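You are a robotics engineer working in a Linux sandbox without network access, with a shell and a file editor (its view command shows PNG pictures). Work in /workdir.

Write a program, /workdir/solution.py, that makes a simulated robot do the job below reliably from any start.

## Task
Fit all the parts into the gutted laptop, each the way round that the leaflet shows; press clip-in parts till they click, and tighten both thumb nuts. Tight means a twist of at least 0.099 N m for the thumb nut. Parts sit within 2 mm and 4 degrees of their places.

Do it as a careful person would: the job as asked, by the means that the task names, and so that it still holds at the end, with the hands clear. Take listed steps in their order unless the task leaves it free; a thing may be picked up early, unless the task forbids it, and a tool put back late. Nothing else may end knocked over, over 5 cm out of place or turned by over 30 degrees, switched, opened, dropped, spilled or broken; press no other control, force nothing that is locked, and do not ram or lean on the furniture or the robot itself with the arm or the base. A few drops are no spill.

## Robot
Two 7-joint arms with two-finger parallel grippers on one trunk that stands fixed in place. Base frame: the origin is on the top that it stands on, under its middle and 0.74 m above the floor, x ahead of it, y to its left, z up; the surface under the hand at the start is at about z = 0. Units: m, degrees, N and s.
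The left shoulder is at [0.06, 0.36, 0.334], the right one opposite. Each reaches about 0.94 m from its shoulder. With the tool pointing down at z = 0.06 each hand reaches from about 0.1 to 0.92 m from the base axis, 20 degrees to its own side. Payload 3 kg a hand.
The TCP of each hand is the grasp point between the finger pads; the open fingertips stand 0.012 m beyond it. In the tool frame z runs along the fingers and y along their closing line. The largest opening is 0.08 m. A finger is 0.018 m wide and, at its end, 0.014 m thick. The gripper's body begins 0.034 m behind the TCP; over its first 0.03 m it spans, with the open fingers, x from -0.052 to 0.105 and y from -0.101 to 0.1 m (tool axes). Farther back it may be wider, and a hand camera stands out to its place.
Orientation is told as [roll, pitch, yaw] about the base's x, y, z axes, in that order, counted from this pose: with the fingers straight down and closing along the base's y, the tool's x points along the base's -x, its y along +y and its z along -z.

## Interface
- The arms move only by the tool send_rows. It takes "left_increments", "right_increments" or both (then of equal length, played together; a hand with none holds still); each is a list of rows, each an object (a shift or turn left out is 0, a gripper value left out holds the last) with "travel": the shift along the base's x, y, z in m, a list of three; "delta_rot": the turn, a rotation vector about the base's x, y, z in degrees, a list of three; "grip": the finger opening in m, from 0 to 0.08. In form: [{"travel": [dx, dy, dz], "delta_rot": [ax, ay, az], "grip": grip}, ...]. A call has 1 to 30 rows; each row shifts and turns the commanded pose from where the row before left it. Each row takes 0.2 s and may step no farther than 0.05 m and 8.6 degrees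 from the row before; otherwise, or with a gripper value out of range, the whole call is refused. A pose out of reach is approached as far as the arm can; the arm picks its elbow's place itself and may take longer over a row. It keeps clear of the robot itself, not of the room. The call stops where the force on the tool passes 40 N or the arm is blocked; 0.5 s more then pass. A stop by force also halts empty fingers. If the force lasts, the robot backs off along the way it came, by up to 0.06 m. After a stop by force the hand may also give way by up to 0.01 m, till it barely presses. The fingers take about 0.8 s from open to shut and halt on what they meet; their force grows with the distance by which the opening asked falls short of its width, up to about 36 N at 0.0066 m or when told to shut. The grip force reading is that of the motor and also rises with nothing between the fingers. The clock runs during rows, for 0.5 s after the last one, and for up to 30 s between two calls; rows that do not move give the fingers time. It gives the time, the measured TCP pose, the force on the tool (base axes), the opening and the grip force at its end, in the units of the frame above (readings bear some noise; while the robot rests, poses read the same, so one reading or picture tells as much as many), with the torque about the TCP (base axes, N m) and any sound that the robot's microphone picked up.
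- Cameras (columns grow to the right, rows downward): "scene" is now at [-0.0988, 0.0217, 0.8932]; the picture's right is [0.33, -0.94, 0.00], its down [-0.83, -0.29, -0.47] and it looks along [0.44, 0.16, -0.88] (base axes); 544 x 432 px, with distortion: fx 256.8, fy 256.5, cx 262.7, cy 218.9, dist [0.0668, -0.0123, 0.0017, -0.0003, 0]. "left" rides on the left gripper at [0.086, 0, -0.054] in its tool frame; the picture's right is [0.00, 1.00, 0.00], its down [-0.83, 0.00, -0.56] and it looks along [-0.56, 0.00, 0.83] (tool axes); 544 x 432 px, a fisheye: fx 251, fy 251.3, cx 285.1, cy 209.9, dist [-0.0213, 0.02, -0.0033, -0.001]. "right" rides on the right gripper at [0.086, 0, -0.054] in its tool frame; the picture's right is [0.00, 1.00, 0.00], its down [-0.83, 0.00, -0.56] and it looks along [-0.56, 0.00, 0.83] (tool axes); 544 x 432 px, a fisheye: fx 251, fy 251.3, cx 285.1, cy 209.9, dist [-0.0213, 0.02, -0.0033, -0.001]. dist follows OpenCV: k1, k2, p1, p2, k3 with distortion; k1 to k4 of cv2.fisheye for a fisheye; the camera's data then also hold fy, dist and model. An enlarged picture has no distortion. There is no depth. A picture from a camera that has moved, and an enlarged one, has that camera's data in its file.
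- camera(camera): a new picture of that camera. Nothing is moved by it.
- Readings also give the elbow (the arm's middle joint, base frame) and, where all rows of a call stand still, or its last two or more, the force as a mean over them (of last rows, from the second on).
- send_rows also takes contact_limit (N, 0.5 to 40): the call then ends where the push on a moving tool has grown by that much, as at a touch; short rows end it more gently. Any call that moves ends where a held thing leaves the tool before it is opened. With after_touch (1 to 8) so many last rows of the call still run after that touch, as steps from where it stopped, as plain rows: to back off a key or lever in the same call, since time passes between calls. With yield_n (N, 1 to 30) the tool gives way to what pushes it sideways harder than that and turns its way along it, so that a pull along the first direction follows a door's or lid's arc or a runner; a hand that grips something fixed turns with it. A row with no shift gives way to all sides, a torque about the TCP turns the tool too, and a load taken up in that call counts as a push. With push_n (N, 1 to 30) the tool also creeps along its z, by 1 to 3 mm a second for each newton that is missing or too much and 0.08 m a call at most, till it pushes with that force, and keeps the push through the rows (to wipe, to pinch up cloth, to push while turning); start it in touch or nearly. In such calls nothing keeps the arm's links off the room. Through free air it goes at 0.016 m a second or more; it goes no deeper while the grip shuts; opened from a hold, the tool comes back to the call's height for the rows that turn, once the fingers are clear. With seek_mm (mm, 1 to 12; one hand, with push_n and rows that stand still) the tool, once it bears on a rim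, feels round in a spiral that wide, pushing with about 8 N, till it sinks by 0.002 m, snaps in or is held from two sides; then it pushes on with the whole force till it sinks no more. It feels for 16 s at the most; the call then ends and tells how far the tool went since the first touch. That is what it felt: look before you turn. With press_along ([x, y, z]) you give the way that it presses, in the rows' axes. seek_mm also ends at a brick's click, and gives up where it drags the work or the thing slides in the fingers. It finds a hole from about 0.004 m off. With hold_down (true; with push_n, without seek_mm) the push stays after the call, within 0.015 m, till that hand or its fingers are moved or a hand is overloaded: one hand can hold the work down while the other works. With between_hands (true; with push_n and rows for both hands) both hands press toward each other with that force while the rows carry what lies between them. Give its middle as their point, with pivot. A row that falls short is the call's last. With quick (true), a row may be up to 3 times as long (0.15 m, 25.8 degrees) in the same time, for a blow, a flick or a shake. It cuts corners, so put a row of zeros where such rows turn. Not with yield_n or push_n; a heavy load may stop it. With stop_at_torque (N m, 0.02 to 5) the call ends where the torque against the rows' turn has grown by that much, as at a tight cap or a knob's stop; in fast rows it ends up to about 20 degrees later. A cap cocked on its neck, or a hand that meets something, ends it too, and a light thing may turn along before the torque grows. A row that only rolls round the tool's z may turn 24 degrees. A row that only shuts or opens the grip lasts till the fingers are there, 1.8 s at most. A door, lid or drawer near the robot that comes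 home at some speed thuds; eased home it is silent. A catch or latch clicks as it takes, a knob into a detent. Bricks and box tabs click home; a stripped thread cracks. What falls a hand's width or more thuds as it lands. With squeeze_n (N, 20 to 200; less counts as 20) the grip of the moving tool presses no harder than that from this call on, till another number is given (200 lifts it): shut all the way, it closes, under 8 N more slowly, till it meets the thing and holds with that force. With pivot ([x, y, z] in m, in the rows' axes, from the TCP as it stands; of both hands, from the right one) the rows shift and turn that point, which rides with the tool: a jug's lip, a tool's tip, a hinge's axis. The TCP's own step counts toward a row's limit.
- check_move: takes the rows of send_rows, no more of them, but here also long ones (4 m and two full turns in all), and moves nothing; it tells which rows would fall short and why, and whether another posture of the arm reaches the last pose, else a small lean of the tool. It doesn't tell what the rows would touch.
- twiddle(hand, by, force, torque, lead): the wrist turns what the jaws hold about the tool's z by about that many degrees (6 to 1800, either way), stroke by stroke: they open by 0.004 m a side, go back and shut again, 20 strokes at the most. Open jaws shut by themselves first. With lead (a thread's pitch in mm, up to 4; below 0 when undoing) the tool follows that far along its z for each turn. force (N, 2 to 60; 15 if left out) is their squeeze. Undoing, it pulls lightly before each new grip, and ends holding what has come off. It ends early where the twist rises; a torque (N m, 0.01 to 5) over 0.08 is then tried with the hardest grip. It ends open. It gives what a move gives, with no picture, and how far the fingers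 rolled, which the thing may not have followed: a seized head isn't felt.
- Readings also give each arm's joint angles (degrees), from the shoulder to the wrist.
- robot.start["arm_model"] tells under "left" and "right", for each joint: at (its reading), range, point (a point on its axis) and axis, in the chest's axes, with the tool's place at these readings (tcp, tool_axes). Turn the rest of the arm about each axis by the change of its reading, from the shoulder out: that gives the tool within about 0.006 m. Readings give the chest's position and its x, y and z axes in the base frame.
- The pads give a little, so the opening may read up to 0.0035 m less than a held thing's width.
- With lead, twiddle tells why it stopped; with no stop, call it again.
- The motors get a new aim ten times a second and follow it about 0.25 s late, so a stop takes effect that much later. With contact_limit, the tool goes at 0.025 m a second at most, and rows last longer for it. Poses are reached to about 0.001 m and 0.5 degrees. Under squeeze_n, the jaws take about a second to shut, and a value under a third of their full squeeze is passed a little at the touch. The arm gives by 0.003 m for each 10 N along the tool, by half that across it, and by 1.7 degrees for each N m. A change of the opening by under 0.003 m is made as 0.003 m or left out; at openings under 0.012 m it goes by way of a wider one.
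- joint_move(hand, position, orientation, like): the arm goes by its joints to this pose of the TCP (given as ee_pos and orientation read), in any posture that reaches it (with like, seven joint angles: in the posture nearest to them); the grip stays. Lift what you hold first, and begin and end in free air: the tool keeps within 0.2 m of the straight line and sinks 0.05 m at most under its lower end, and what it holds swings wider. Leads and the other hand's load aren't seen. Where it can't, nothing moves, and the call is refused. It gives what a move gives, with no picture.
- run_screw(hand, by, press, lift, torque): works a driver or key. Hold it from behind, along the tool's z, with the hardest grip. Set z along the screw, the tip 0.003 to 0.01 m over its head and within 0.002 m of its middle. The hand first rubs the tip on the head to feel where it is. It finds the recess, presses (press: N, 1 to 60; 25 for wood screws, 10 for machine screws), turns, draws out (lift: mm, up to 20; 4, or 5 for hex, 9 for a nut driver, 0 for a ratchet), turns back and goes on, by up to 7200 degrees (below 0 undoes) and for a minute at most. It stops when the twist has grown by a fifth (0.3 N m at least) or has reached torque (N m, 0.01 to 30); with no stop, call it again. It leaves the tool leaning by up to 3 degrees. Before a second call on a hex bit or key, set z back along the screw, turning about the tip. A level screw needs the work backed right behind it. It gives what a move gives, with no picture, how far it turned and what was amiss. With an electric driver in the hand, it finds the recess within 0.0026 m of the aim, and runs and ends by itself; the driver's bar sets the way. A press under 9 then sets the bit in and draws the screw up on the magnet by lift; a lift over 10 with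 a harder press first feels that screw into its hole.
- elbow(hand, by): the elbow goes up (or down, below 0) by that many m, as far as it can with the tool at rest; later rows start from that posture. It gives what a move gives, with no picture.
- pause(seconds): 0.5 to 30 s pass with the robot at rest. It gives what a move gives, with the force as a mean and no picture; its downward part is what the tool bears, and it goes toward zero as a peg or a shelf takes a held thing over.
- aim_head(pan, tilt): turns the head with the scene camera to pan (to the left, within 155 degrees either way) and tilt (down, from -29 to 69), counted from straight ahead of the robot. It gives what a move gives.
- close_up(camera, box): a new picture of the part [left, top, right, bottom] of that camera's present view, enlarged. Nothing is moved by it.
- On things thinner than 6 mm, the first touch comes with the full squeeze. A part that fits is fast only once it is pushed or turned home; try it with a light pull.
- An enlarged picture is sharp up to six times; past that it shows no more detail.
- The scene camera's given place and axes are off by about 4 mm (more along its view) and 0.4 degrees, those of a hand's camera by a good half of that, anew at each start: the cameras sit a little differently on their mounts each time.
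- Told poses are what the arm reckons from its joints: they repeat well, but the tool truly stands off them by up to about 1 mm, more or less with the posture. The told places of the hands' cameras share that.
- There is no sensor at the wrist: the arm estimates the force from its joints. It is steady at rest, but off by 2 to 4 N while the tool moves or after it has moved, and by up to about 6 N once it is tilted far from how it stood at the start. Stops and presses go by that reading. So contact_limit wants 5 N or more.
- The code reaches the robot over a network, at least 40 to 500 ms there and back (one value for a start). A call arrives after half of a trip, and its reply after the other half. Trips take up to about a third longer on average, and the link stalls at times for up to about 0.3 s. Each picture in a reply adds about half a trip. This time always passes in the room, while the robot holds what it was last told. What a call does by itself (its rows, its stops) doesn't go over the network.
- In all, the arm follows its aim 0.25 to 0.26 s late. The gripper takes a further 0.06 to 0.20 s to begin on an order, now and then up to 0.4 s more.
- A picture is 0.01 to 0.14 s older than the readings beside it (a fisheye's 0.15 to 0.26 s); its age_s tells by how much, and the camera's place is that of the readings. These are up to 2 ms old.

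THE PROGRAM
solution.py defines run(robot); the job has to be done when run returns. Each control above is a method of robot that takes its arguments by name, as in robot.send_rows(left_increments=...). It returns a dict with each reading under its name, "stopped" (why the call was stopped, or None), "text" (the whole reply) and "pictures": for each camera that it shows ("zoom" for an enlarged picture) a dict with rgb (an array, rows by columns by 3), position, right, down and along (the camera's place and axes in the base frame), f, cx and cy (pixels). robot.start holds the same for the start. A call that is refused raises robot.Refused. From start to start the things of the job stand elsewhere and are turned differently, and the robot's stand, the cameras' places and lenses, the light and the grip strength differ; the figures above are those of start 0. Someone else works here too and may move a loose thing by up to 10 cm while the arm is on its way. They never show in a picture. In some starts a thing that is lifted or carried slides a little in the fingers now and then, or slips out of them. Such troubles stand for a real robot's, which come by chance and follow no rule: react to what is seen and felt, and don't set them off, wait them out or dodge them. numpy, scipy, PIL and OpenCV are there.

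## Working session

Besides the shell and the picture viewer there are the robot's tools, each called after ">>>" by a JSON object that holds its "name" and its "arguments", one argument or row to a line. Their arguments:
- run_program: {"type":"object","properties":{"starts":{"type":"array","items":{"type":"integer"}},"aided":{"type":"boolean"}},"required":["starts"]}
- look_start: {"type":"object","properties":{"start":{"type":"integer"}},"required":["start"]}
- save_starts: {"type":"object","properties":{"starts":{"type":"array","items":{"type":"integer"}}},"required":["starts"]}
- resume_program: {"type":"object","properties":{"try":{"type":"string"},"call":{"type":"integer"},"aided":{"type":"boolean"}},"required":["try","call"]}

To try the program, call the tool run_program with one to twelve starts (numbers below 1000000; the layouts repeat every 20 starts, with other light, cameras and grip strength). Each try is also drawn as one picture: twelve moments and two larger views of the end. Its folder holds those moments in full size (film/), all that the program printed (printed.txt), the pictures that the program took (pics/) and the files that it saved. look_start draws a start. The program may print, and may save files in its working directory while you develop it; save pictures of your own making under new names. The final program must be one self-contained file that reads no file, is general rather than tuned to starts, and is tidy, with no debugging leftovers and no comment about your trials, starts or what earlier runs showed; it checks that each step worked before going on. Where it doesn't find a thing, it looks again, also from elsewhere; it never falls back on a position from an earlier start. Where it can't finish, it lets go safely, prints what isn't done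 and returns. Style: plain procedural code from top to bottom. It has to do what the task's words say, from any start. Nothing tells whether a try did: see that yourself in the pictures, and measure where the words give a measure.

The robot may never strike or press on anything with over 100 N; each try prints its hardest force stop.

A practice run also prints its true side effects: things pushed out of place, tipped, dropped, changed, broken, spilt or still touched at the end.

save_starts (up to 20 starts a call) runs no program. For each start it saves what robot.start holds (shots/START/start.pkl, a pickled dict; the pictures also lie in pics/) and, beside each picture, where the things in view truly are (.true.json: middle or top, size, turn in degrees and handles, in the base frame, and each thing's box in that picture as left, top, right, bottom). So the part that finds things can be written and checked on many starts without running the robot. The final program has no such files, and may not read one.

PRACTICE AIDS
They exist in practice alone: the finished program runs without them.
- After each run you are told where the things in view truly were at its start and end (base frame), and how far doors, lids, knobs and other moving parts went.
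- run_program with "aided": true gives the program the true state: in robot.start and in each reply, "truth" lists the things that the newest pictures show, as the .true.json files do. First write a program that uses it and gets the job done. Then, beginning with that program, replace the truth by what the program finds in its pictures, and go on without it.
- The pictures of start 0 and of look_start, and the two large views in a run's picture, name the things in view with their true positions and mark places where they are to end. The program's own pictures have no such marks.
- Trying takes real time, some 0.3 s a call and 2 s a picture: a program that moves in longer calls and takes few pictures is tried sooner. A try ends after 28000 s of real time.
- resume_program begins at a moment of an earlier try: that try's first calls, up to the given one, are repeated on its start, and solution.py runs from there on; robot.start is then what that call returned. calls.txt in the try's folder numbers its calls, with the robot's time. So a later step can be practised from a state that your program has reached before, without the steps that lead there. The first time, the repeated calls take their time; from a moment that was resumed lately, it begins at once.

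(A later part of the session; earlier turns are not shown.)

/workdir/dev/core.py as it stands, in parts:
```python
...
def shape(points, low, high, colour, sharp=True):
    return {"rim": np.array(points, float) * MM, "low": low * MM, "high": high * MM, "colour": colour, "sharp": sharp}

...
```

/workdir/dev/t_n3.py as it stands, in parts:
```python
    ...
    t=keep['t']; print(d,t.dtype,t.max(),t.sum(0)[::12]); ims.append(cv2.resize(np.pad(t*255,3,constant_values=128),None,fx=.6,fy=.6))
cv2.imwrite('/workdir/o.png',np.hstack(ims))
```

View /workdir/runs/067_start103/film.png

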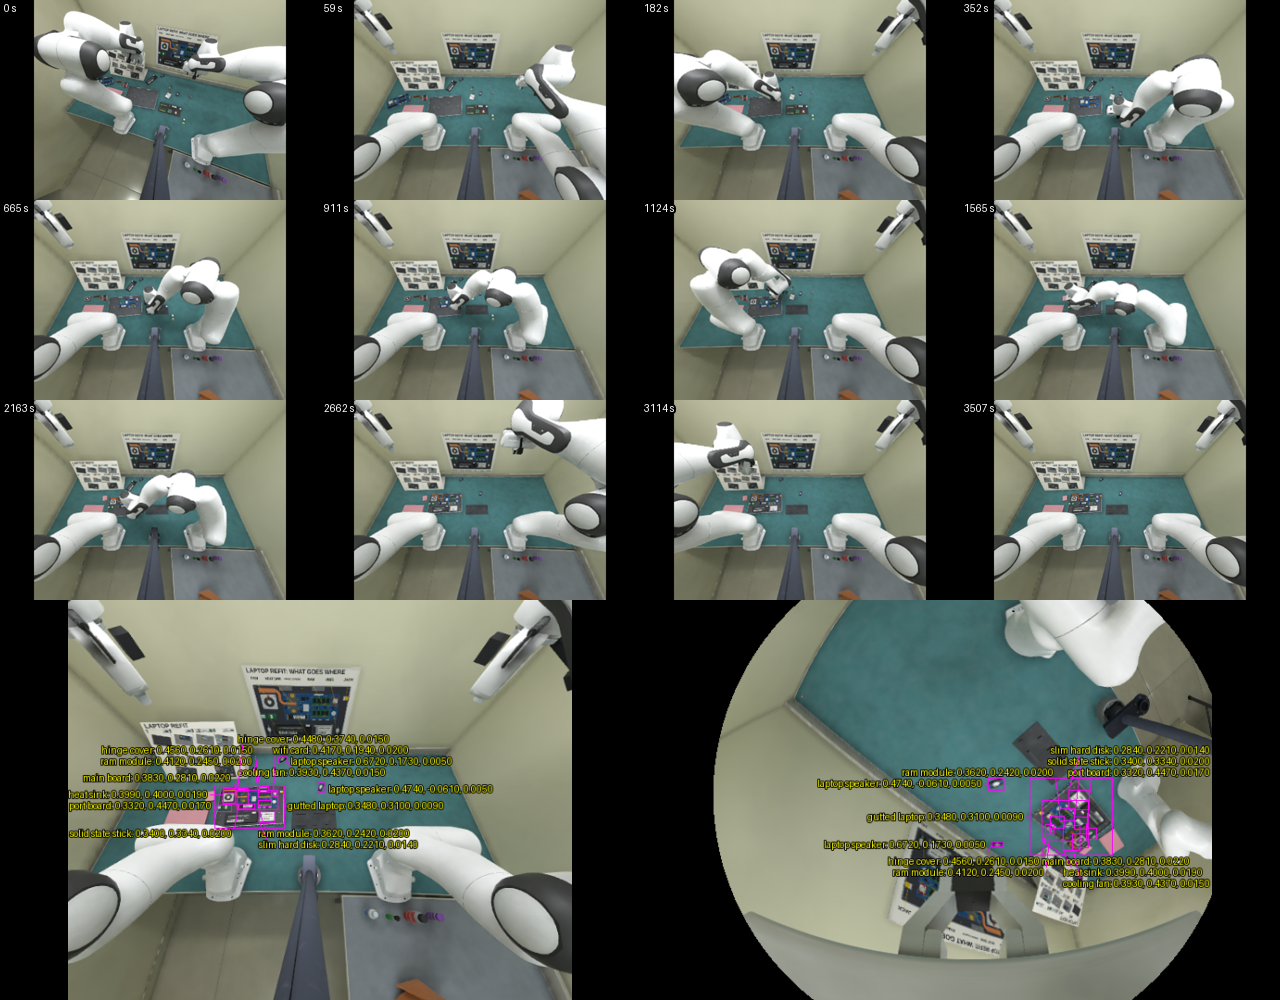

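```bash
cd /workdir; cat > dev/t_pics.py <<'E'
import sys,glob,os,cv2,numpy as np
run=sys.argv[1]; d='/workdir/runs/%s/pics/'%run
ids=[int(x) for x in sys.argv[2:]]
fs=sorted(glob.glob(d+'*.png'),key=lambda f:int(os.path.basename(f).split('_')[0]))
if len(ids)==2 and ids[1]-ids[0]>1: fs=[f for f in fs if ids[0]<=int(os.path.basename(f).split('_')[0])<=ids[1]]
else: fs=[f for f in fs if int(os.path.basename(f).split('_')[0]) in ids]
n=len(fs); c=2 if n<=4 else 3 if n<=9 else 4 if n<=16 else 6; W=1500//c; H=int(W*0.8)
o=np.zeros((H*((n+c-1)//c),W*c,3),np.uint8)
for k,f in enumerate(fs):
    im=cv2.imread(f); s=min(W/im.shape[1],H/im.shape[0]); im=cv2.resize(im,None,fx=s,fy=s,interpolation=cv2.INTER_AREA)[:H,:W]
    cv2.putText(im,os.path.basename(f)[:-4],(4,16),0,0.55,(0,255,255),2)
    o[k//c*H:k//c*H+im.shape[0],k%c*W:k%c*W+im.shape[1]]=im
cv2.imwrite('/workdir/o.png',o); print(n)
E
for s in 103 107 109 111; do echo $s; grep -v send_rows runs/067_start$s/calls.txt | awk '{print $1":"substr($4,1,1)}' | tr '\n' ' ' | tail -c 2600 | head -c 1300; echo; done; cat runs/067_start103/printed.txt | head -5
```

```text
103
:j 1743:c 1744:j 1745:j 1746:c 1747:j 1748:j 1749:c 1750:j 1751:j 1752:c 1753:j 1754:j 1755:c 1756:j 1757:c 1758:j 1759:c 1760:j 1761:j 1762:c 1763:j 1764:j 1765:j 1766:c 1767:j 1768:j 1769:c 1770:j 1771:j 1772:j 1773:c 1774:j 1775:j 1776:c 1777:j 1778:j 1779:c 1780:j 1781:j 1782:c 1783:j 1784:j 1785:c 1786:j 1787:j 1788:c 1789:j 1790:j 1791:c 1792:j 1793:c 1794:j 1795:c 1796:j 1797:j 1798:c 1799:j 1800:j 1801:j 1802:c 1803:j 1804:j 1805:c 1806:j 1807:j 1808:j 1809:c 1810:j 1811:j 1812:c 1813:j 1814:j 1815:c 1816:j 1817:j 1818:c 1819:j 1820:j 1821:c 1822:j 1823:j 1824:c 1825:j 1826:j 1827:c 1828:j 1829:c 1830:j 1831:c 1832:j 1833:j 1834:c 1835:j 1836:j 1837:j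 1838:c 1839:j 1840:j 1841:c 1842:j 1843:j 1844:j 1845:c 1846:j 1847:j 1848:c 1849:j 1850:j 1851:c 1852:j 1853:j 1854:c 1855:j 1856:j 1857:c 1858:j 1859:j 1860:c 1861:j 1862:j 1863:c 1864:j 1865:c 1866:j 1867:c 1868:j 1869:j 1870:c 1871:j 1872:j 1873:j 1874:c 1875:j 1876:j 1877:c 1878:j 1879:j 1880:j 1881:c 1882:j 1883:j 1884:c 1885:j 1886:j 1887:c 1888:j 1889:j 1890:c 1891:j 1892:j 1893:c 1894:j 1895:j 1896:c 1897:j 1898:j 1899:c 1900:j 1901:c 1902:j 1903:c 1904:j 1905:j 1906:c 1907:j 1908:j 1909:j 1910:c 1911:j 1912:j 1913:c 1914:j 1915:j 1916:j 1917:c 1918:j 1919:j 1920:c 1921:j 1922:j 1923:c 1924:j 1925:j 1926:c 1927:j 19
107
j 867:j 868:c 869:j 870:j 871:j 872:c 873:j 874:j 875:j 876:j 878:c 879:j 883:c 895:j 896:j 897:j 910:j 911:j 912:j 913:j 914:j 915:c 916:j 918:c 919:j 922:c 934:c 935:j 936:c 937:c 941:c 942:c 946:c 947:c 959:t 960:t 961:t 962:t 965:j 967:c 968:c 969:j 970:j 971:j 972:c 973:j 975:c 976:j 979:c 992:c 993:j 994:j 995:j 996:c 997:c 1002:c 1003:c 1007:c 1008:c 1020:t 1021:t 1022:t 1023:t 1026:j 1028:c 1029:c 1030:j 1031:c 1032:j 1033:j 1034:j 1036:c 1037:j 1038:j 1039:j 1043:c 1057:c 1058:j 1059:j 1060:c 1061:j 1063:c 1064:j 1067:c 1079:c 1080:j 1081:c 1082:c 1087:c 1088:c 1093:c 1094:c 1103:j 1105:c 1106:c 1107:j 1125:j 1126:c 1127:j 1128:c 1129:j 1130:j 1132:c 1133:j 1137:c 1149:j 1160:j 1161:c 1162:j 1163:c 1164:j 1165:c 1166:j 1167:j 1168:c 1169:j 1170:j 1171:j 1172:j 1173:j 1174:j 1175:c 1176:j 1177:c 1178:j 1179:j 1180:j 1181:j 1182:c 1183:j 1184:c 1185:j 1186:c 1187:j 1188:j 1189:c 1190:j 1191:j 1192:c 1193:j 1194:j 1195:c 1196:j 1197:j 1198:c 1199:j 1200:j 1201:c 1202:j 1203:j 1204:j 1205:c 1206:j 1207:j 1208:c 1209:j 1210:j 1211:c 1212:j 1213:j 1214:c 1215:j 1216:j 1217:j 1218:j 1219:c 1220:j 1222:c 1223:j 1224:c 1225:j 1227:c 1228:j 1229:j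 1230:j 1231:j 1232:j 1233:j 1234:c 1235:j 1236:c 1237:j 1238:c 1239:j 1240:j 1241:c 1242:j 1243:j 1244:c 1245:j 1246:j 1247:c 1248:j 12
109
1:a 2:c 3:a 4:c 5:a 6:c 9:j 10:j 11:j 12:j 13:j 14:j 15:c 16:j 17:c 18:j 19:c 20:j 21:j 22:c 23:j 24:j 25:c 26:j 27:j 28:c 29:j 30:j 31:c 32:j 33:j 34:c 35:j 36:j 37:j 38:c 39:j 40:j 41:j 42:c 43:j 44:j 45:c 46:j 47:j 48:c 49:j 50:j 51:j 52:j 53:j 54:j 55:c 56:j 57:c 58:j 59:c 60:j 61:j 62:j 63:j 64:j 65:j 66:j 67:c 68:j 69:c 70:j 71:c 72:j 73:c 74:j 75:c 76:j 77:c 78:j 79:c 80:j 96:c 97:j 98:j 99:c 100:j 102:c 103:j 106:c 119:c 120:j 121:c 122:c 126:c 127:c 132:c 133:c 151:j 153:c 154:c 155:j 173:j 174:j 175:j 176:j 177:j 178:j 179:j 180:c 181:j 182:j 183:j 184:j 186:c 187:j 192:c 204:c 205:j 206:j 207:j 208:c 209:c 214:c 215:c 220:c 221:c 236:j 238:c 239:c 240:j 257:j 258:c 259:j 261:c 262:j 266:c 278:c 279:j 280:c 281:c 285:c 286:c 291:c 292:c 305:j 307:c 308:c 309:j 325:j 326:j 327:j 328:j 329:j 330:j 331:c 332:j 333:j 334:j 335:j 336:j 337:j 338:j 339:j 341:c 342:j 347:c 359:c 360:j 361:j 362:j 363:c 364:c 370:c 371:c 376:c 377:c 389:j 391:c 392:c 393:j 407:j 408:j 409:c 410:j 412:c 413:j 416:c 428:c 429:j 430:j 431:j 432:c 433:c 438:c 439:c 443:c 444:c 459:j 461:c 462:c 463:j 481:j 482:j 483:j 484:j 485:j 486:j 487:j 488:c 489:j 490:j 491:j 492:j 494:c 495:j 498:c 511:c 512:j 513:c 514:c 519:c 520:c 524:c 525:c 539:j 541:c 542:c 543:j 558:j 559:j 560:j 561:c 562:j 563:j 564
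111
:j 1395:c 1396:j 1397:j 1398:c 1399:j 1400:j 1401:c 1402:j 1403:j 1404:j 1405:c 1406:j 1407:c 1408:j 1409:c 1410:j 1411:j 1412:j 1413:j 1414:j 1416:c 1417:j 1418:j 1419:c 1420:j 1421:c 1422:j 1423:c 1424:j 1425:j 1426:c 1427:j 1428:c 1429:j 1430:c 1431:j 1432:j 1433:c 1434:j 1435:j 1436:c 1437:j 1438:j 1439:j 1440:c 1441:j 1442:j 1443:c 1444:j 1445:j 1446:c 1447:j 1448:j 1449:c 1450:j 1451:j 1452:c 1453:j 1454:j 1455:c 1456:j 1457:j 1458:j 1459:c 1460:j 1461:j 1462:j 1463:j 1464:j 1465:j 1467:c 1468:j 1469:j 1470:j 1471:j 1472:j 1473:c 1474:j 1475:c 1476:j 1477:c 1478:j 1479:j 1480:c 1481:j 1482:c 1483:j 1484:c 1485:j 1486:j 1487:c 1488:j 1489:j 1490:c 1491:j 1492:j 1493:j 1494:c 1495:j 1496:j 1497:c 1498:j 1499:j 1500:c 1501:j 1502:j 1503:c 1504:j 1505:j 1506:c 1507:j 1508:j 1509:c 1510:j 1511:j 1512:j 1513:c 1514:j 1515:c 1516:j 1517:c 1518:j 1519:j 1520:j 1521:j 1522:j 1523:j 1525:c 1526:j 1529:c 1542:c 1543:j 1544:j 1545:j 1546:j 1547:j 1548:j 1549:c 1550:c 1554:c 1556:j 1557:j 1558:j 1559:j 1560:j 1561:j 1573:j 1574:j 1575:j 1576:j 1577:j 1578:j 1579:c 1580:j 1581:c 1582:j 1583:c 1584:j 1585:j 1587:c 1588:j 1591:c 1605:c 1606:j 1607:j 1608:j 1609:c 1610:j 1611:j 1612:j 1624:j 1625:j 1626:j 1627:c 1628:j 1629:c 1630:j 1631:j 1632:c 1633:j 1634:j 1635:c 1636:j 1637:c 1638:j 16
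Trouble: the port board is not where it was.
Trouble: the thumb nut is not where it was.
Trouble: the battery does not lie right in its place.
Looking all over the table for the battery.
Looking all over the table for the battery.
```

```bash
cd /workdir; cat src/40_pictures.py src/50_finding.py
```

```text
# ---------------------------------------------------------------- pictures

CAMERA = frame((0.086, 0, -0.054), np.array([(0, 1, 0), (-0.8276, 0, -0.5613), (-0.5613, 0, 0.8276)]).T)


def project(view, points):
    ahead = carry(inv(view["pose"]), points)
    return view["f"] * ahead[..., :2] / np.maximum(ahead[..., 2:], 0.01) + view["centre"]


def sample(image, pixels, how=cv2.INTER_LINEAR, beyond=0):
    pixels = np.asarray(pixels, np.float32).reshape(len(pixels), -1, 2)
    return cv2.remap(image, pixels[..., 0], pixels[..., 1], how, borderValue=beyond)


def as_view(picture):
    axes = Rotation.from_matrix(np.array([picture["right"], picture["down"], picture["along"]]).T).as_matrix()
    return {"pose": frame(picture["position"], axes), "f": picture["f"], "rgb": picture["rgb"].astype(np.float32),
            "centre": np.array([picture["cx"], picture["cy"]])}


def is_teal(rgb):
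    red, green, blue = np.moveaxis(rgb, -1, 0)
    return (green > 1.15 * red + 2) & (blue > 1.1 * red) & (np.abs(green - blue) < 0.25 * green)


def picture_of(robot, hand, point, reach):
    """An enlarged view of what lies within reach of a point, with the hand's own parts marked as hidden."""
    arm, camera = arms[hand], tool_pose(hand) @ CAMERA
    lens, ray = arm["lens"], carry(inv(camera @ arm["mount"]), point)
    middle = lens["f"] * np.arctan2(norm(ray[:2]), ray[2]) * ray[:2] / (norm(ray[:2]) + 1e-9) + (lens["cx"], lens["cy"])
    half = np.clip(lens["f"] * np.arctan(reach / norm(ray)), 45, 150)
    middle = np.clip(middle, half, np.array(lens["rgb"].shape[1::-1]) - half)
    box = [int(edge) for edge in (*(middle - half), *(middle + half))]
    view = as_view(robot.close_up(camera=hand, box=box)["pictures"]["zoom"])
    view.update(told=view["pose"], pose=view["pose"] @ arm["mount"], hand=hand, point=np.array(point), maps={},
                rgb=cv2.GaussianBlur(view["rgb"], (0, 0), 0.8))
    view["hidden"] = np.zeros(view["rgb"].shape[:2], np.uint8)
    gap = now[hand + "_finger_gap"] / 2
    finger = [(x, gap + y, z) for x in (-0.011, 0.011)
              for y, z in ((-MM, TIP), (0.015, TIP), (-MM, -0.04), (0.036, -0.04))]
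    body = list(itertools.product((-0.05, 0.035), (-0.11, 0.11), (-0.031, -0.06)))
    for part in (np.array(finger), np.array(finger) * (1, -1, 1), np.array(body)):
        hide(view, carry(tool_pose(hand), part))
    return view


def hide(view, points, margin=1):
    outline = cv2.convexHull(np.clip(project(view, points), -9999, 9999).astype(np.int32))
    cv2.fillConvexPoly(view["hidden"], outline, 1)
    cv2.polylines(view["hidden"], [outline], True, 1, 2 * margin)


def measure_room(robot):
    """Find the table's edges, and with them the walls, in the band that shows most of the table's colour."""
    x, y = np.meshgrid(np.arange(-0.4, 1.1, 0.004), np.arange(-1.4, 1.6, 0.004))
    table = np.zeros(x.shape, np.uint8)
    for pan, down in ((50, 58), (-45, 62), (0, 62)):
        now.update(robot.aim_head(pan=pan, tilt=down))
        picture = robot.camera(camera="scene")["pictures"]["scene"]
        view = as_view(picture)
        lens = np.array([[view["f"], 0, picture["cx"]], [0, picture["fy"], picture["cy"]], [0, 0, 1]])
        straight = cv2.undistort(cv2.blur(view["rgb"], (2, 2)), lens, np.array(picture["dist"]))
        table |= sample(np.uint8(is_teal(straight)), project(view, np.dstack([x, y, 0 * x])), cv2.INTER_NEAREST)
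    table = cv2.morphologyEx(table, cv2.MORPH_OPEN, np.ones((9, 9), np.uint8))
    middle = x[0, np.convolve(table.sum(0), np.ones(int(TABLE_DEPTH / 0.004)), "same").argmax()]
    table[np.abs(x - middle) > TABLE_DEPTH / 2 + 0.05] = 0
    across, along = x[0, table.sum(0) > 60], y[table.sum(1) > 12, 0]
    if len(across) < 100 or len(along) < 200:
        raise Trouble("the table is not in sight")
    room.update(front=across.min(), back=across.max(), right=along.min(), left=along.max())


def in_sight(pose, point):
    """Whether the camera would have a clear line to a point, with the tool at this pose."""
    ray = np.linspace(carry(pose, CAMERA[:3, 3]), point, 12)[:-1]
    feet = np.vstack([balls(h, posture(h))[:4] for h in HANDS])
    return between(np.c_[ray, 0 * ray[:, 0]], feet) > 0 and ("leaflet" not in room or room_gap(ray).min() > 0)


def overlook(robot, hand, point, height, turned=0):
    """Bring the camera over a point, with the tool at this height and the wrist turned about so much from plain."""
    plain, options = bearing_of(hand, point) + turned, []
    for slant, aside in itertools.product((10, 22, 34, 44), range(-180, 180, 30)):
        ahead = (height - CAMERA[2, 3]) * np.tan(slant * DEGREE) - CAMERA[0, 3]
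        place = carry(flat(point[0], point[1], height, plain + aside), (-ahead, 0, 0))
        options.append((5 * slant + abs(aside), upright(*place, plain + aside)))
    return go(robot, hand, [pose for _, pose in sorted(options, key=lambda o: o[0]) if in_sight(pose, point)])


def nearest_hands(point):
    return sorted(HANDS, key=lambda hand: norm(arms[hand]["points"][0, :2] - point[:2]))


def balance(hand):
    """Scale the camera's colours so that the table has its own."""
    table = [view["rgb"][is_teal(view["rgb"])] for view in room["views"] if view["hand"] == hand]
    if not sum(len(pixels) for pixels in table):
        raise Trouble(f"the {hand} camera does not see the table")
    arms[hand]["gain"] = np.float32(TABLE / np.median(np.vstack(table), axis=0))


def survey(robot, turned=0):
    """Take pictures of the whole table from above."""
    room["views"] = []
    across = np.linspace(room["left"] - 0.17, room["right"] + 0.17, 6)
    spots = [np.array((x, y, 0.0)) for y in across for x in (room["back"] - 0.19, room["front"] + 0.2)]
    feet = np.array([arms[hand]["points"][0, :2] for hand in HANDS])
    for hand in HANDS:
        for spot in spots:
            if nearest_hands(spot)[0] == hand:
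                spot[0] += 0.14 * (norm(feet - spot[:2], axis=1).min() < 0.15)
                try:
                    overlook(robot, hand, spot, OVER_ALL, turned)
                    room["views"].append(picture_of(robot, hand, spot, 0.27))
                except Trouble as trouble:
                    print("Part of the table is not seen:", trouble)
        balance(hand)


# ---------------------------------------------------------------- finding a thing in a picture

def radius(model):
    return max(norm(shape["rim"], axis=1).max() for shape in model)


def paint(model, to_pixels, size):
    """The model's colour and height in each pixel, drawn slice by slice from the bottom up."""
    colour, height, slices = np.full((*size, 3), TABLE, np.uint8), np.full(size, -1.0, np.float32), []
    for k, shape in enumerate(model):
        levels = np.linspace(shape["low"], shape["high"], int(np.ceil((shape["high"] - shape["low"]) / (0.4 * MM))) + 1)
        rims = to_pixels(np.concatenate(np.broadcast_arrays(shape["rim"], levels[:, None, None]), axis=2)[..., :3])
        rims = np.clip(rims * 16, -2 ** 20, 2 ** 20).astype(np.int32)
        if rims.max((0, 1)).min() > 0 and (rims.min((0, 1)) < (16 * size[1], 16 * size[0])).all():
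            side = [shape["shade"] * c for c in shape["colour"]]
            slices += [(z, k, rim, shape["colour"] if z == levels[-1] else side) for z, rim in zip(levels, rims)]
    for z, _, rim, tone in sorted(slices, key=lambda s: s[:2]):
        cv2.fillPoly(colour, [rim], tone, cv2.LINE_8, 4)
        cv2.fillPoly(height, [rim], float(z), cv2.LINE_8, 4)
    return colour, height


def tint_and_light(rgb):
    """The tint as a complex number, which white glare leaves as it is, and the brightness."""
    red, green, blue = np.moveaxis(rgb, -1, 0)
    return red - 0.94 * green + 1j * (blue - 1.01 * green), rgb.mean(-1)


def likeness(view, colour):
    """How much each pixel looks like the colour, in shade or under glare, from 0 to 1."""
    if colour not in view["maps"]:
        tint, light = tint_and_light(view["rgb"][::2, ::2] * arms[view["hand"]]["gain"])
        own_tint, own_light = tint_and_light(np.float32(colour))
        if abs(own_tint) > 20:
            ratio = tint / own_tint
            like = np.exp(-0.5 * (np.angle(ratio) / 0.26) ** 2) * np.clip(2.4 * np.abs(ratio) - 0.5, 0, 1)
        else:
            lighter = np.log((light + 30) / (own_light + 30))
            lighter = np.clip(lighter, -0.1 if colour == DARK else -9, 0 if colour in (STEEL, WHITE) else 9)
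            like = np.exp(-0.5 * ((np.abs(tint) / (8 + 0.06 * light)) ** 4 + (lighter / 0.28) ** 2))
        view["maps"][colour] = np.float32(like)
    return view["maps"][colour]


def stencils(model, pixel):
    """For each colour of the model, and for the ground about it, where it lies when seen from above."""
    half = int(radius(model) / pixel) + 5
    fine = 3 * (2 * half + 1)
    colour, height = paint(model, lambda p: 3 * p[..., :2] / pixel + (fine - 1) / 2, (fine, fine))
    masks = {tone: (colour == tone).all(2) & (height >= 0) for tone in {s["colour"] for s in model} - {HOLE}}
    away = cv2.distanceTransform(np.uint8(height < 0), cv2.DIST_L2, 3)
    masks["ground"] = (away > 3) & (away < 12)
    masks = {tone: cv2.resize(np.float32(mask), None, fx=1 / 3, fy=1 / 3, interpolation=cv2.INTER_AREA) ** 2
             for tone, mask in masks.items()}
    return {tone: mask for tone, mask in masks.items() if mask.sum() > 1}, np.median(height[height >= 0])


def search(kind, view, near, reach, turns=180, fineness=14):
    """The poses within reach of one, at its level, where the picture's colours suit the thing: (score, pose)."""
    model = MODELS[kind]
    pixel = np.clip(radius(model) / fineness, 0.5 * MM, 60 * MM / fineness)
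    masks, top = stencils(model, pixel)
    half = len(next(iter(masks.values()))) // 2
    steps = np.arange(-int(reach / pixel) - half - 1, int(reach / pixel) + half + 2) * pixel
    x, y = np.meshgrid(steps + near[0, 3], steps + near[1, 3])
    grid = np.dstack([x, y, 0 * x + near[2, 3] + top])
    pixels = project(view, grid)
    open_view = sample(1 - view["hidden"], pixels, cv2.INTER_NEAREST)
    blur, maps = 0.25 * pixel * view["f"] / norm(view["pose"][:3, 3] - near[:3, 3]), {}
    for tone in masks:
        image = likeness(view, tone) if tone != "ground" else np.maximum.reduce(
            [likeness(view, TABLE), likeness(view, PINK), likeness(view, DARK) * (kind in CARDS),
             0.25 - 0.25 * likeness(view, model[0]["colour"])])
        maps[tone] = np.where(open_view, sample(cv2.GaussianBlur(image, (0, 0), blur), pixels / 2), np.float32(0.2))
    maps["ground"] = np.maximum(maps["ground"], np.float32(0.6 * in_laptop(grid) * (kind != "laptop")))
    turns = min(turns, ALIKE_AFTER.get(kind, 360) / 2) * (ALIKE_AFTER.get(kind, 360) > 90)
    yaws = heading(near) + np.linspace(-turns, turns, 2 * int(turns * DEGREE * radius(model) / pixel / 2.2) + 1)
    weights = {tone: 2 if tone == "ground" else min(1, mask.sum() / 20) for tone, mask in masks.items()}
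    scores = []
    for yaw in yaws:
        spin, total = cv2.getRotationMatrix2D((half, half), -yaw, 1), 0
        for tone, mask in masks.items():
            share = cv2.matchTemplate(maps[tone], cv2.warpAffine(mask, spin, mask.shape) / mask.sum(), cv2.TM_CCORR)
            total = total + weights[tone] * np.log(np.maximum(share, 0) + 0.02)
        scores.append(np.exp(total / sum(weights.values())))
    best, which = np.max(scores, axis=0), np.argmax(scores, axis=0)
    rows, cols = np.nonzero((best >= cv2.dilate(best, np.ones((half, half), np.uint8))) & (best > 0.25))
    found = [(best[r, c], flat(x[0, c + half], y[r + half, 0], near[2, 3], yaws[which[r, c]]))
             for r, c in zip(rows, cols)]
    return sorted(found, key=lambda f: -f[0])


CHANNELS = np.float32([(0.27, 0.27, 0.27), (1, -0.94, 0), (0, -1.01, 1)]).T     # brightness counts less than tint


def edge_points(model):
    """Points on the upper and lower rims, the way each rim runs there, and whether it is a lower one."""
    found, spacing = [], np.clip(radius(model) / 60, 0.6 * MM, 1.2 * MM)
    for shape in model:
        if shape["sharp"]:
            side = np.roll(shape["rim"], -1, 0) - shape["rim"]
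            length = norm(side, axis=1)
            ends = np.cumsum(length)
            count = max(12, int(ends[-1] / spacing))
            along = (np.arange(count) + 0.5) * ends[-1] / count
            k = np.searchsorted(ends, along)
            way = side[k] / length[k, None]
            xy = shape["rim"][k] + side[k] - way * (ends[k] - along)[:, None]
            for under, z in enumerate([shape["high"]] + [shape["low"]] * int(shape["high"] - shape["low"] > 0.7 * MM)):
                found.append(np.c_[xy, np.full(count, z), way, np.zeros(count), np.full(count, under)])
    return np.vstack(found)


def visible_edges(model, edges, pose, view):
    """The edge points that the view should show, the picture's normal at each, and the step in colour across it."""
    colour, height = paint(model, lambda p: project(view, carry(pose, p)), view["hidden"].shape)
    if "backdrop" in view:
        colour[height < 0] = view["backdrop"][height < 0]
    points, way, under = edges[:, :3], edges[:, 3:6], edges[:, 6] > 0
    pixels = project(view, carry(pose, points))
    along = project(view, carry(pose, points + 0.1 * MM * way)) - pixels
    normal = along[:, ::-1] * (1, -1) / (norm(along, axis=1)[:, None] + 1e-9)
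    eye = carry(inv(pose), view["pose"][:3, 3]) - points
    sides = pixels[:, None] + normal[:, None] * np.array([[-2.0], [2.0]])
    jump = np.diff(sample(colour, sides, cv2.INTER_NEAREST) @ CHANNELS, axis=1)[:, 0]
    shown = (pixels > 5).all(1) & (pixels < np.array(height.shape[::-1]) - 6).all(1) & (norm(jump, axis=1) > 3)
    shown &= ~under | (way[:, 1] * eye[:, 0] - way[:, 0] * eye[:, 1] > 0.05 * eye[:, 2])
    shown &= carry(inv(view["pose"]) @ pose, points)[:, 2] > 0.03
    shown &= sample(height, sides, cv2.INTER_NEAREST).min(1) < points[:, 2] + 0.25 * MM
    shown &= sample(view["hidden"], pixels, cv2.INTER_NEAREST)[:, 0] == 0
    return points[shown], normal[shown], jump[shown], view["f"] / norm(eye[shown], axis=1)


def find_edges(view, pixels, normal, jump, reach):
    """Where along its normal each edge lies in the picture, and how clear it is."""
    reach = np.maximum(reach, 2.0)[:, None]
    span = int(reach.max()) + 3
    offsets = np.arange(-span, span + 1.0)
    line = pixels[:, None] + normal[:, None] * offsets[:, None]
    colours = sum(sample(view["rgb"], line + k * normal[:, None, ::-1] * (1, -1)) for k in (-2, 0, 2)) / 3
    slope = np.gradient(colours * arms[view["hand"]]["gain"] @ CHANNELS, axis=1)
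    size = norm(slope, axis=2)
    agree = np.einsum("nsc,nc->ns", slope, jump / norm(jump, axis=1)[:, None]) / (size + 1e-6)
    peak = (size >= np.roll(size, 1, 1)) & (size > np.roll(size, -1, 1)) & (np.abs(offsets) <= reach)
    score = peak * size / (size + 4) * (1.5 + agree) * np.exp(-0.7 * (offsets / reach) ** 2)
    each, best = np.arange(len(pixels)), np.clip(score.argmax(1), 1, 2 * span - 1)
    a, b, c = (size[each, best + k] for k in (-1, 0, 1))
    shift = offsets[best] + np.clip(0.5 * (a - c) / np.minimum(a - 2 * b + c, -1e-6), -0.5, 0.5)
    clear = (score[each, best] > 0) * b ** 2 / (b ** 2 + 5) * np.where(agree[each, best] > 0, 1, 0.3)
    return pixels + normal * shift[:, None], clear


def fit(model, guess, spread, view, reach):
    """Move the model from a guess until its edges lie on the picture's: (pose, covariance, share of edges found)."""
    edges, pose, firmness = edge_points(model), guess, inv(spread)
    for turn_number in range(9):
        if turn_number % 3 == 0:
            points, normal, jump, scale = visible_edges(model, edges, pose, view)
            if len(points) < 15:
                return guess, spread, 0.0
        span = np.maximum(max(0.4 * MM, reach * 0.68 ** turn_number), 2 / scale)
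        target, clear = find_edges(view, project(view, carry(pose, points)), normal, jump, span * scale)
        trust = clear * min(1, 25 / len(points)) / ((0.1 * MM) ** 2 + (0.4 / scale) ** 2)
        for _ in range(3):
            in_camera = inv(view["pose"]) @ pose
            ahead = carry(in_camera, points)
            miss = ((project(view, carry(pose, points)) - target) * normal).sum(1) / scale
            pull = np.c_[normal, -(normal * ahead[:, :2]).sum(1) / ahead[:, 2]] @ in_camera[:3, :3]
            slope = np.c_[pull, np.cross(points, pull)] * (view["f"] / ahead[:, 2] / scale)[:, None]
            weight = trust / (1 + (miss / (0.45 * span)) ** 2) ** 2
            total = slope.T @ (slope * weight[:, None]) + firmness
            excess = slope.T @ (weight * miss) + firmness @ difference(inv(guess) @ pose)
            pose = pose @ nudge(-np.linalg.solve(total, excess))
    contrast = np.minimum(norm(jump, axis=1), 60)
    return pose, inv(total), np.average(clear * (np.abs(miss) < np.maximum(0.25 * MM, 1 / scale)), weights=contrast)
```

```bash
cd /workdir; grep -v send_rows runs/067_start103/calls.txt | awk '$1>1330 && $1<1480{print $1":"substr($4,1,1)}' | tr '\n' ' '; python dev/t_pics.py 067_start103 1370 1460
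```

```text
1332:j 1333:c 1334:j 1335:j 1336:c 1337:j 1352:j 1353:j 1354:c 1355:j 1356:j 1357:j 1358:c 1359:j 1360:c 1361:j 1363:c 1364:j 1367:c 1380:c 1381:j 1382:j 1383:j 1384:j 1385:j 1386:c 1387:c 1392:c 1393:c 1397:c 1398:c 1409:j 1411:c 1412:c 1413:j 1415:c 1416:c 1417:j 1418:c 1419:j 1420:c 1421:j 1422:c 1423:j 1424:c 1425:j 1426:c 1427:j 1428:c 1429:j 1430:j 1431:c 1432:j 1433:c 1434:j 1435:c 1436:j 1437:c 1438:j 1439:c 1440:j 1441:j 1442:c 1443:j 1444:j 1445:j 1446:c 1447:j 1448:j 1449:c 1450:j 1451:j 1452:j 1453:c 1454:j 1455:j 1456:c 1457:j 1458:j 1459:c 1460:j 1461:j 1462:c 1463:j 1464:j 1465:c 1466:j 1467:j 1468:c 1469:j 1470:j 1471:j 1472:j 1473:c 1474:j 1475:j 1476:c 1477:j 1478:j 1479:c 10
```

View /workdir/o.png

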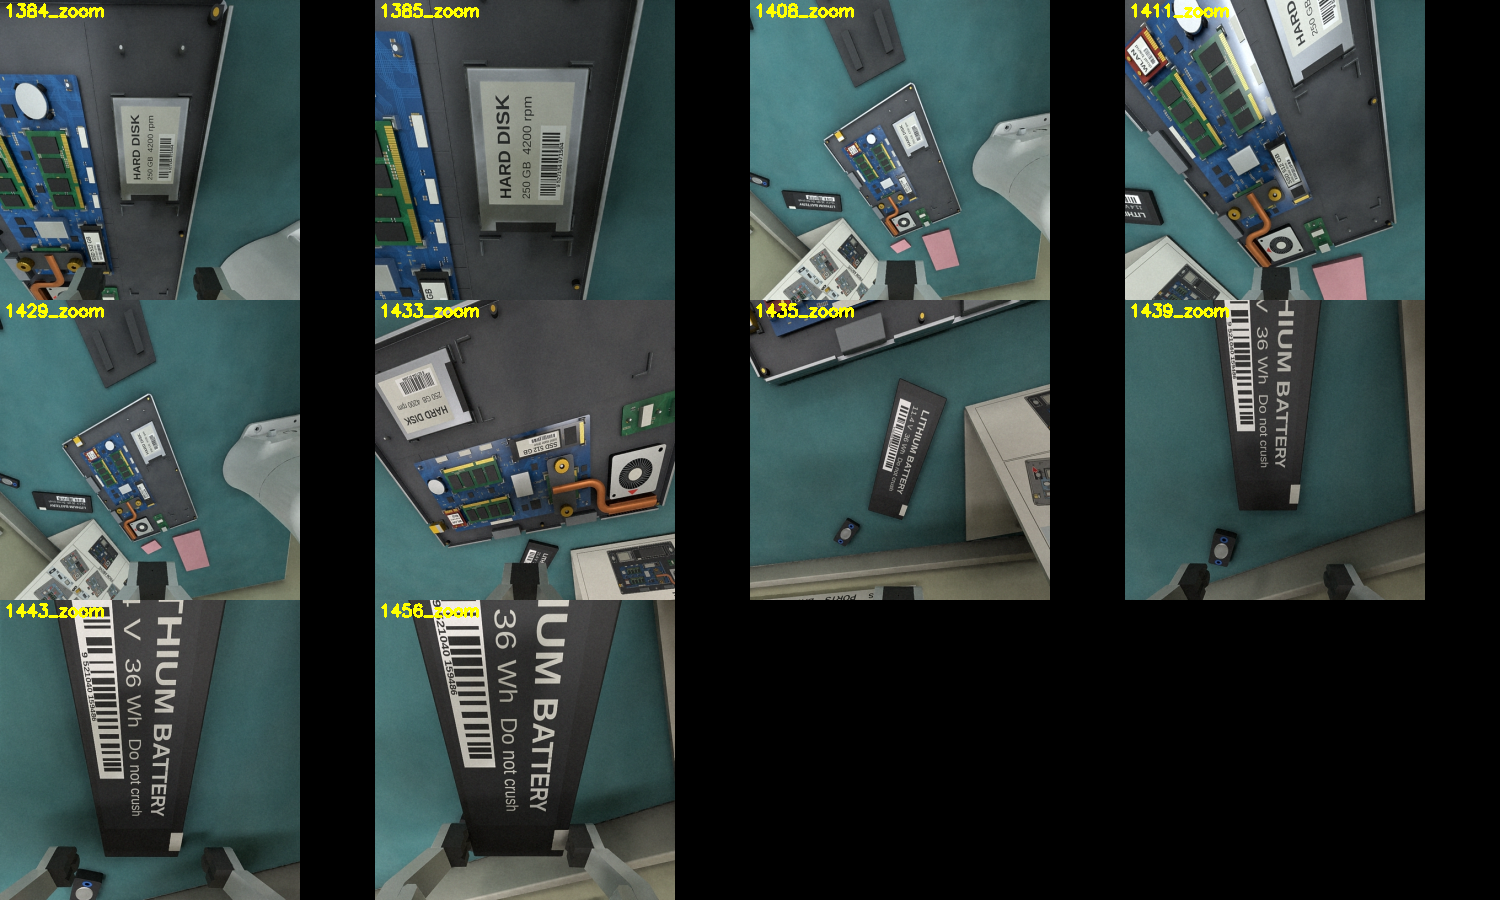

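```bash
cd /workdir; python dev/t_pics.py 067_start103 1457 1503
```

```text
14
```

View /workdir/o.png

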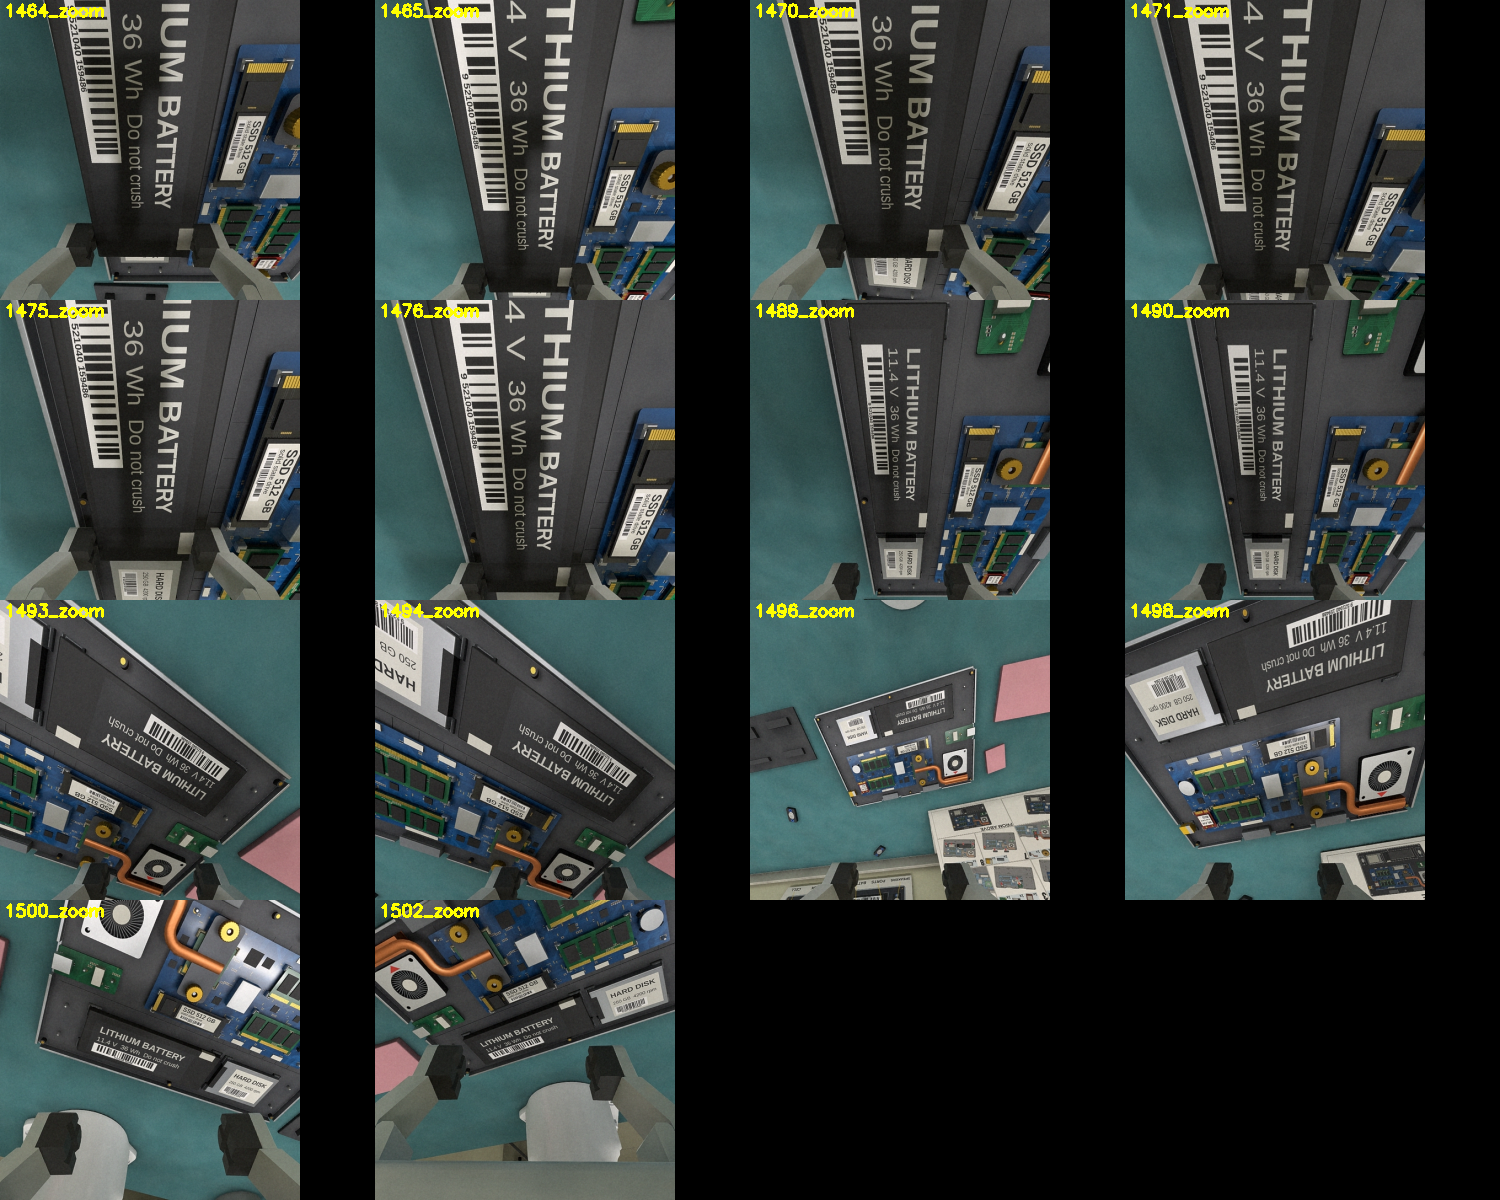

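```bash
cd /workdir; ls runs/067_start107/pics | grep zoom.png | sed 's/_zoom.png//' | sort -n | tail -150 | tr '\n' ' '; python dev/t_pics.py 067_start107 1130 1225
```

```text
838 842 843 858 859 880 883 887 899 901 902 906 907 911 912 926 927 931 935 941 946 979 982 986 998 1000 1001 1005 1006 1011 1012 1033 1034 1038 1041 1045 1059 1063 1064 1069 1070 1074 1075 1097 1098 1100 1105 1112 1126 1129 1132 1136 1149 1151 1152 1157 1158 1163 1164 1175 1176 1196 1198 1202 1207 1232 1234 1236 1239 1246 1248 1253 1255 1257 1260 1263 1266 1269 1272 1277 1280 1283 1286 1291 1294 1296 1299 1306 1308 1310 1313 1316 1319 1322 1325 1329 1332 1335 1338 1342 1345 1349 1351 1353 1361 1369 1371 1374 1378 1382 1384 1389 1394 1411 1413 1420 1424 1430 1432 1437 1446 1448 1450 1453 1456 1459 1462 1465 1469 1472 1475 1478 1483 1486 1492 1508 1510 1512 1515 1518 1521 1524 1527 1531 1534 1537 1540 1545 1548 1553 15
```

View /workdir/o.png

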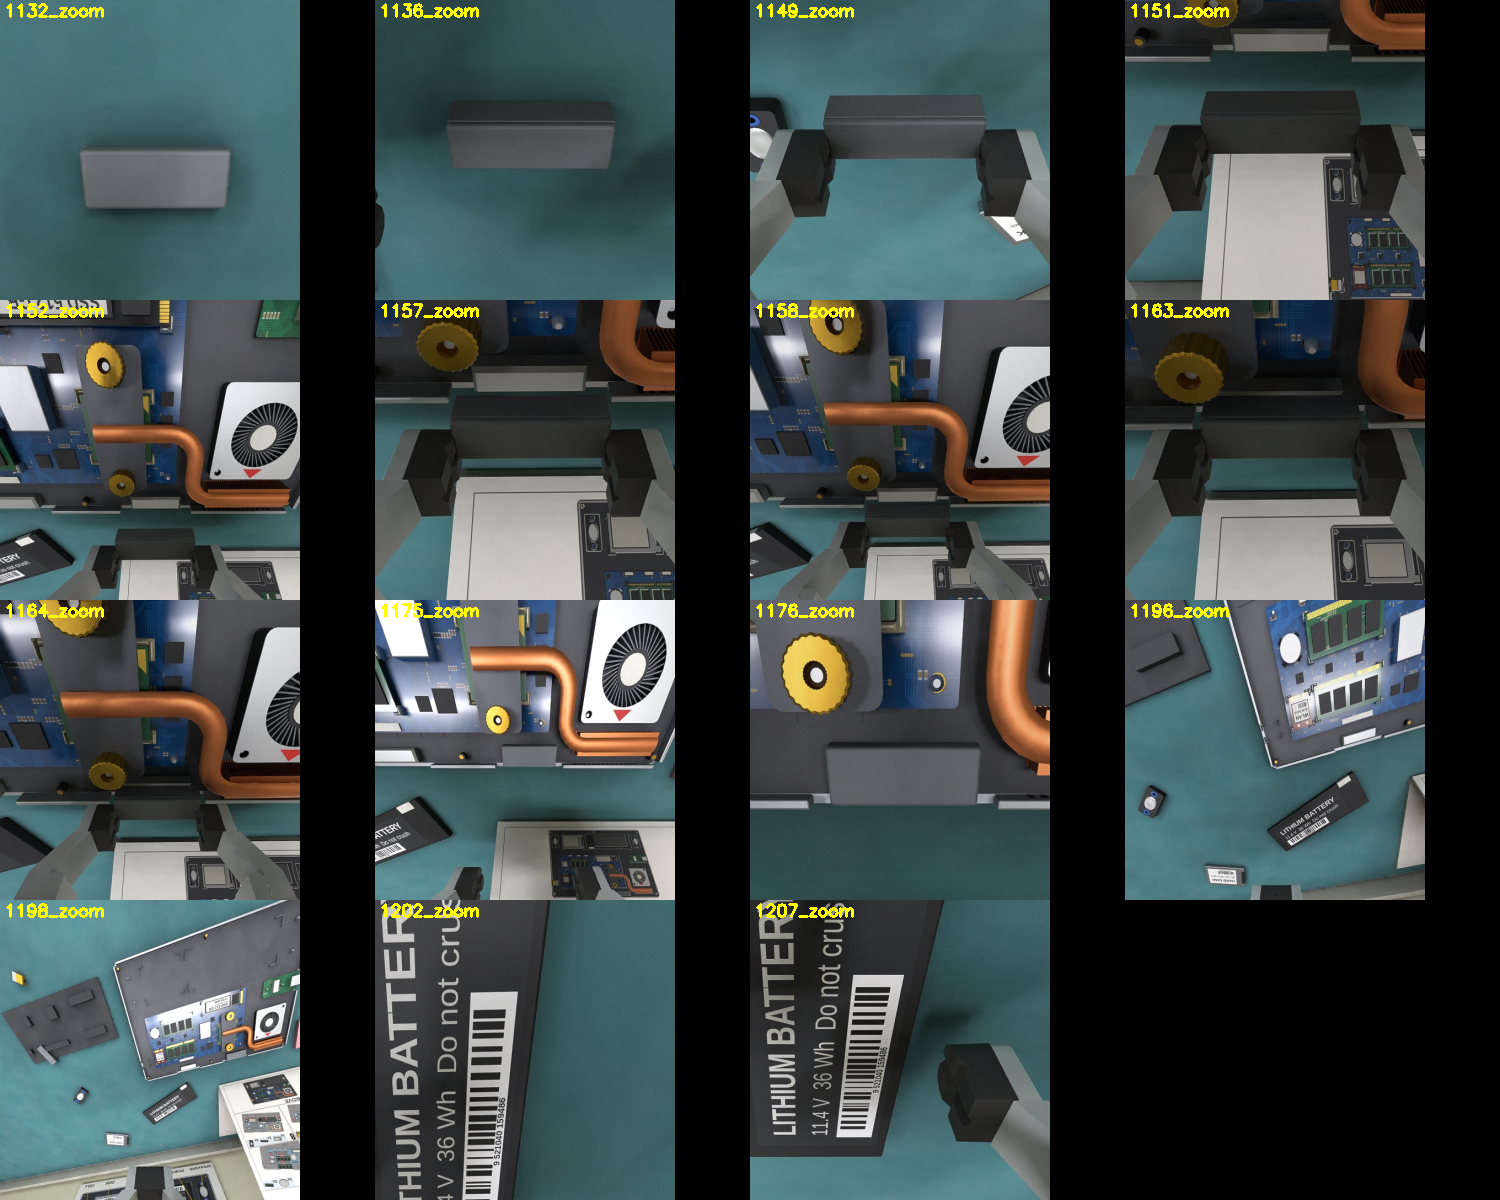

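```bash
cd /workdir; python dev/t_pics.py 067_start107 1198 1232 1234 1236 1239 1291 1294 1296 1299 1306 1349 1351 1353 1361 1369 1371 1374 1378 1382 1384 1389 1394 1411 1413
```

```text
24
```

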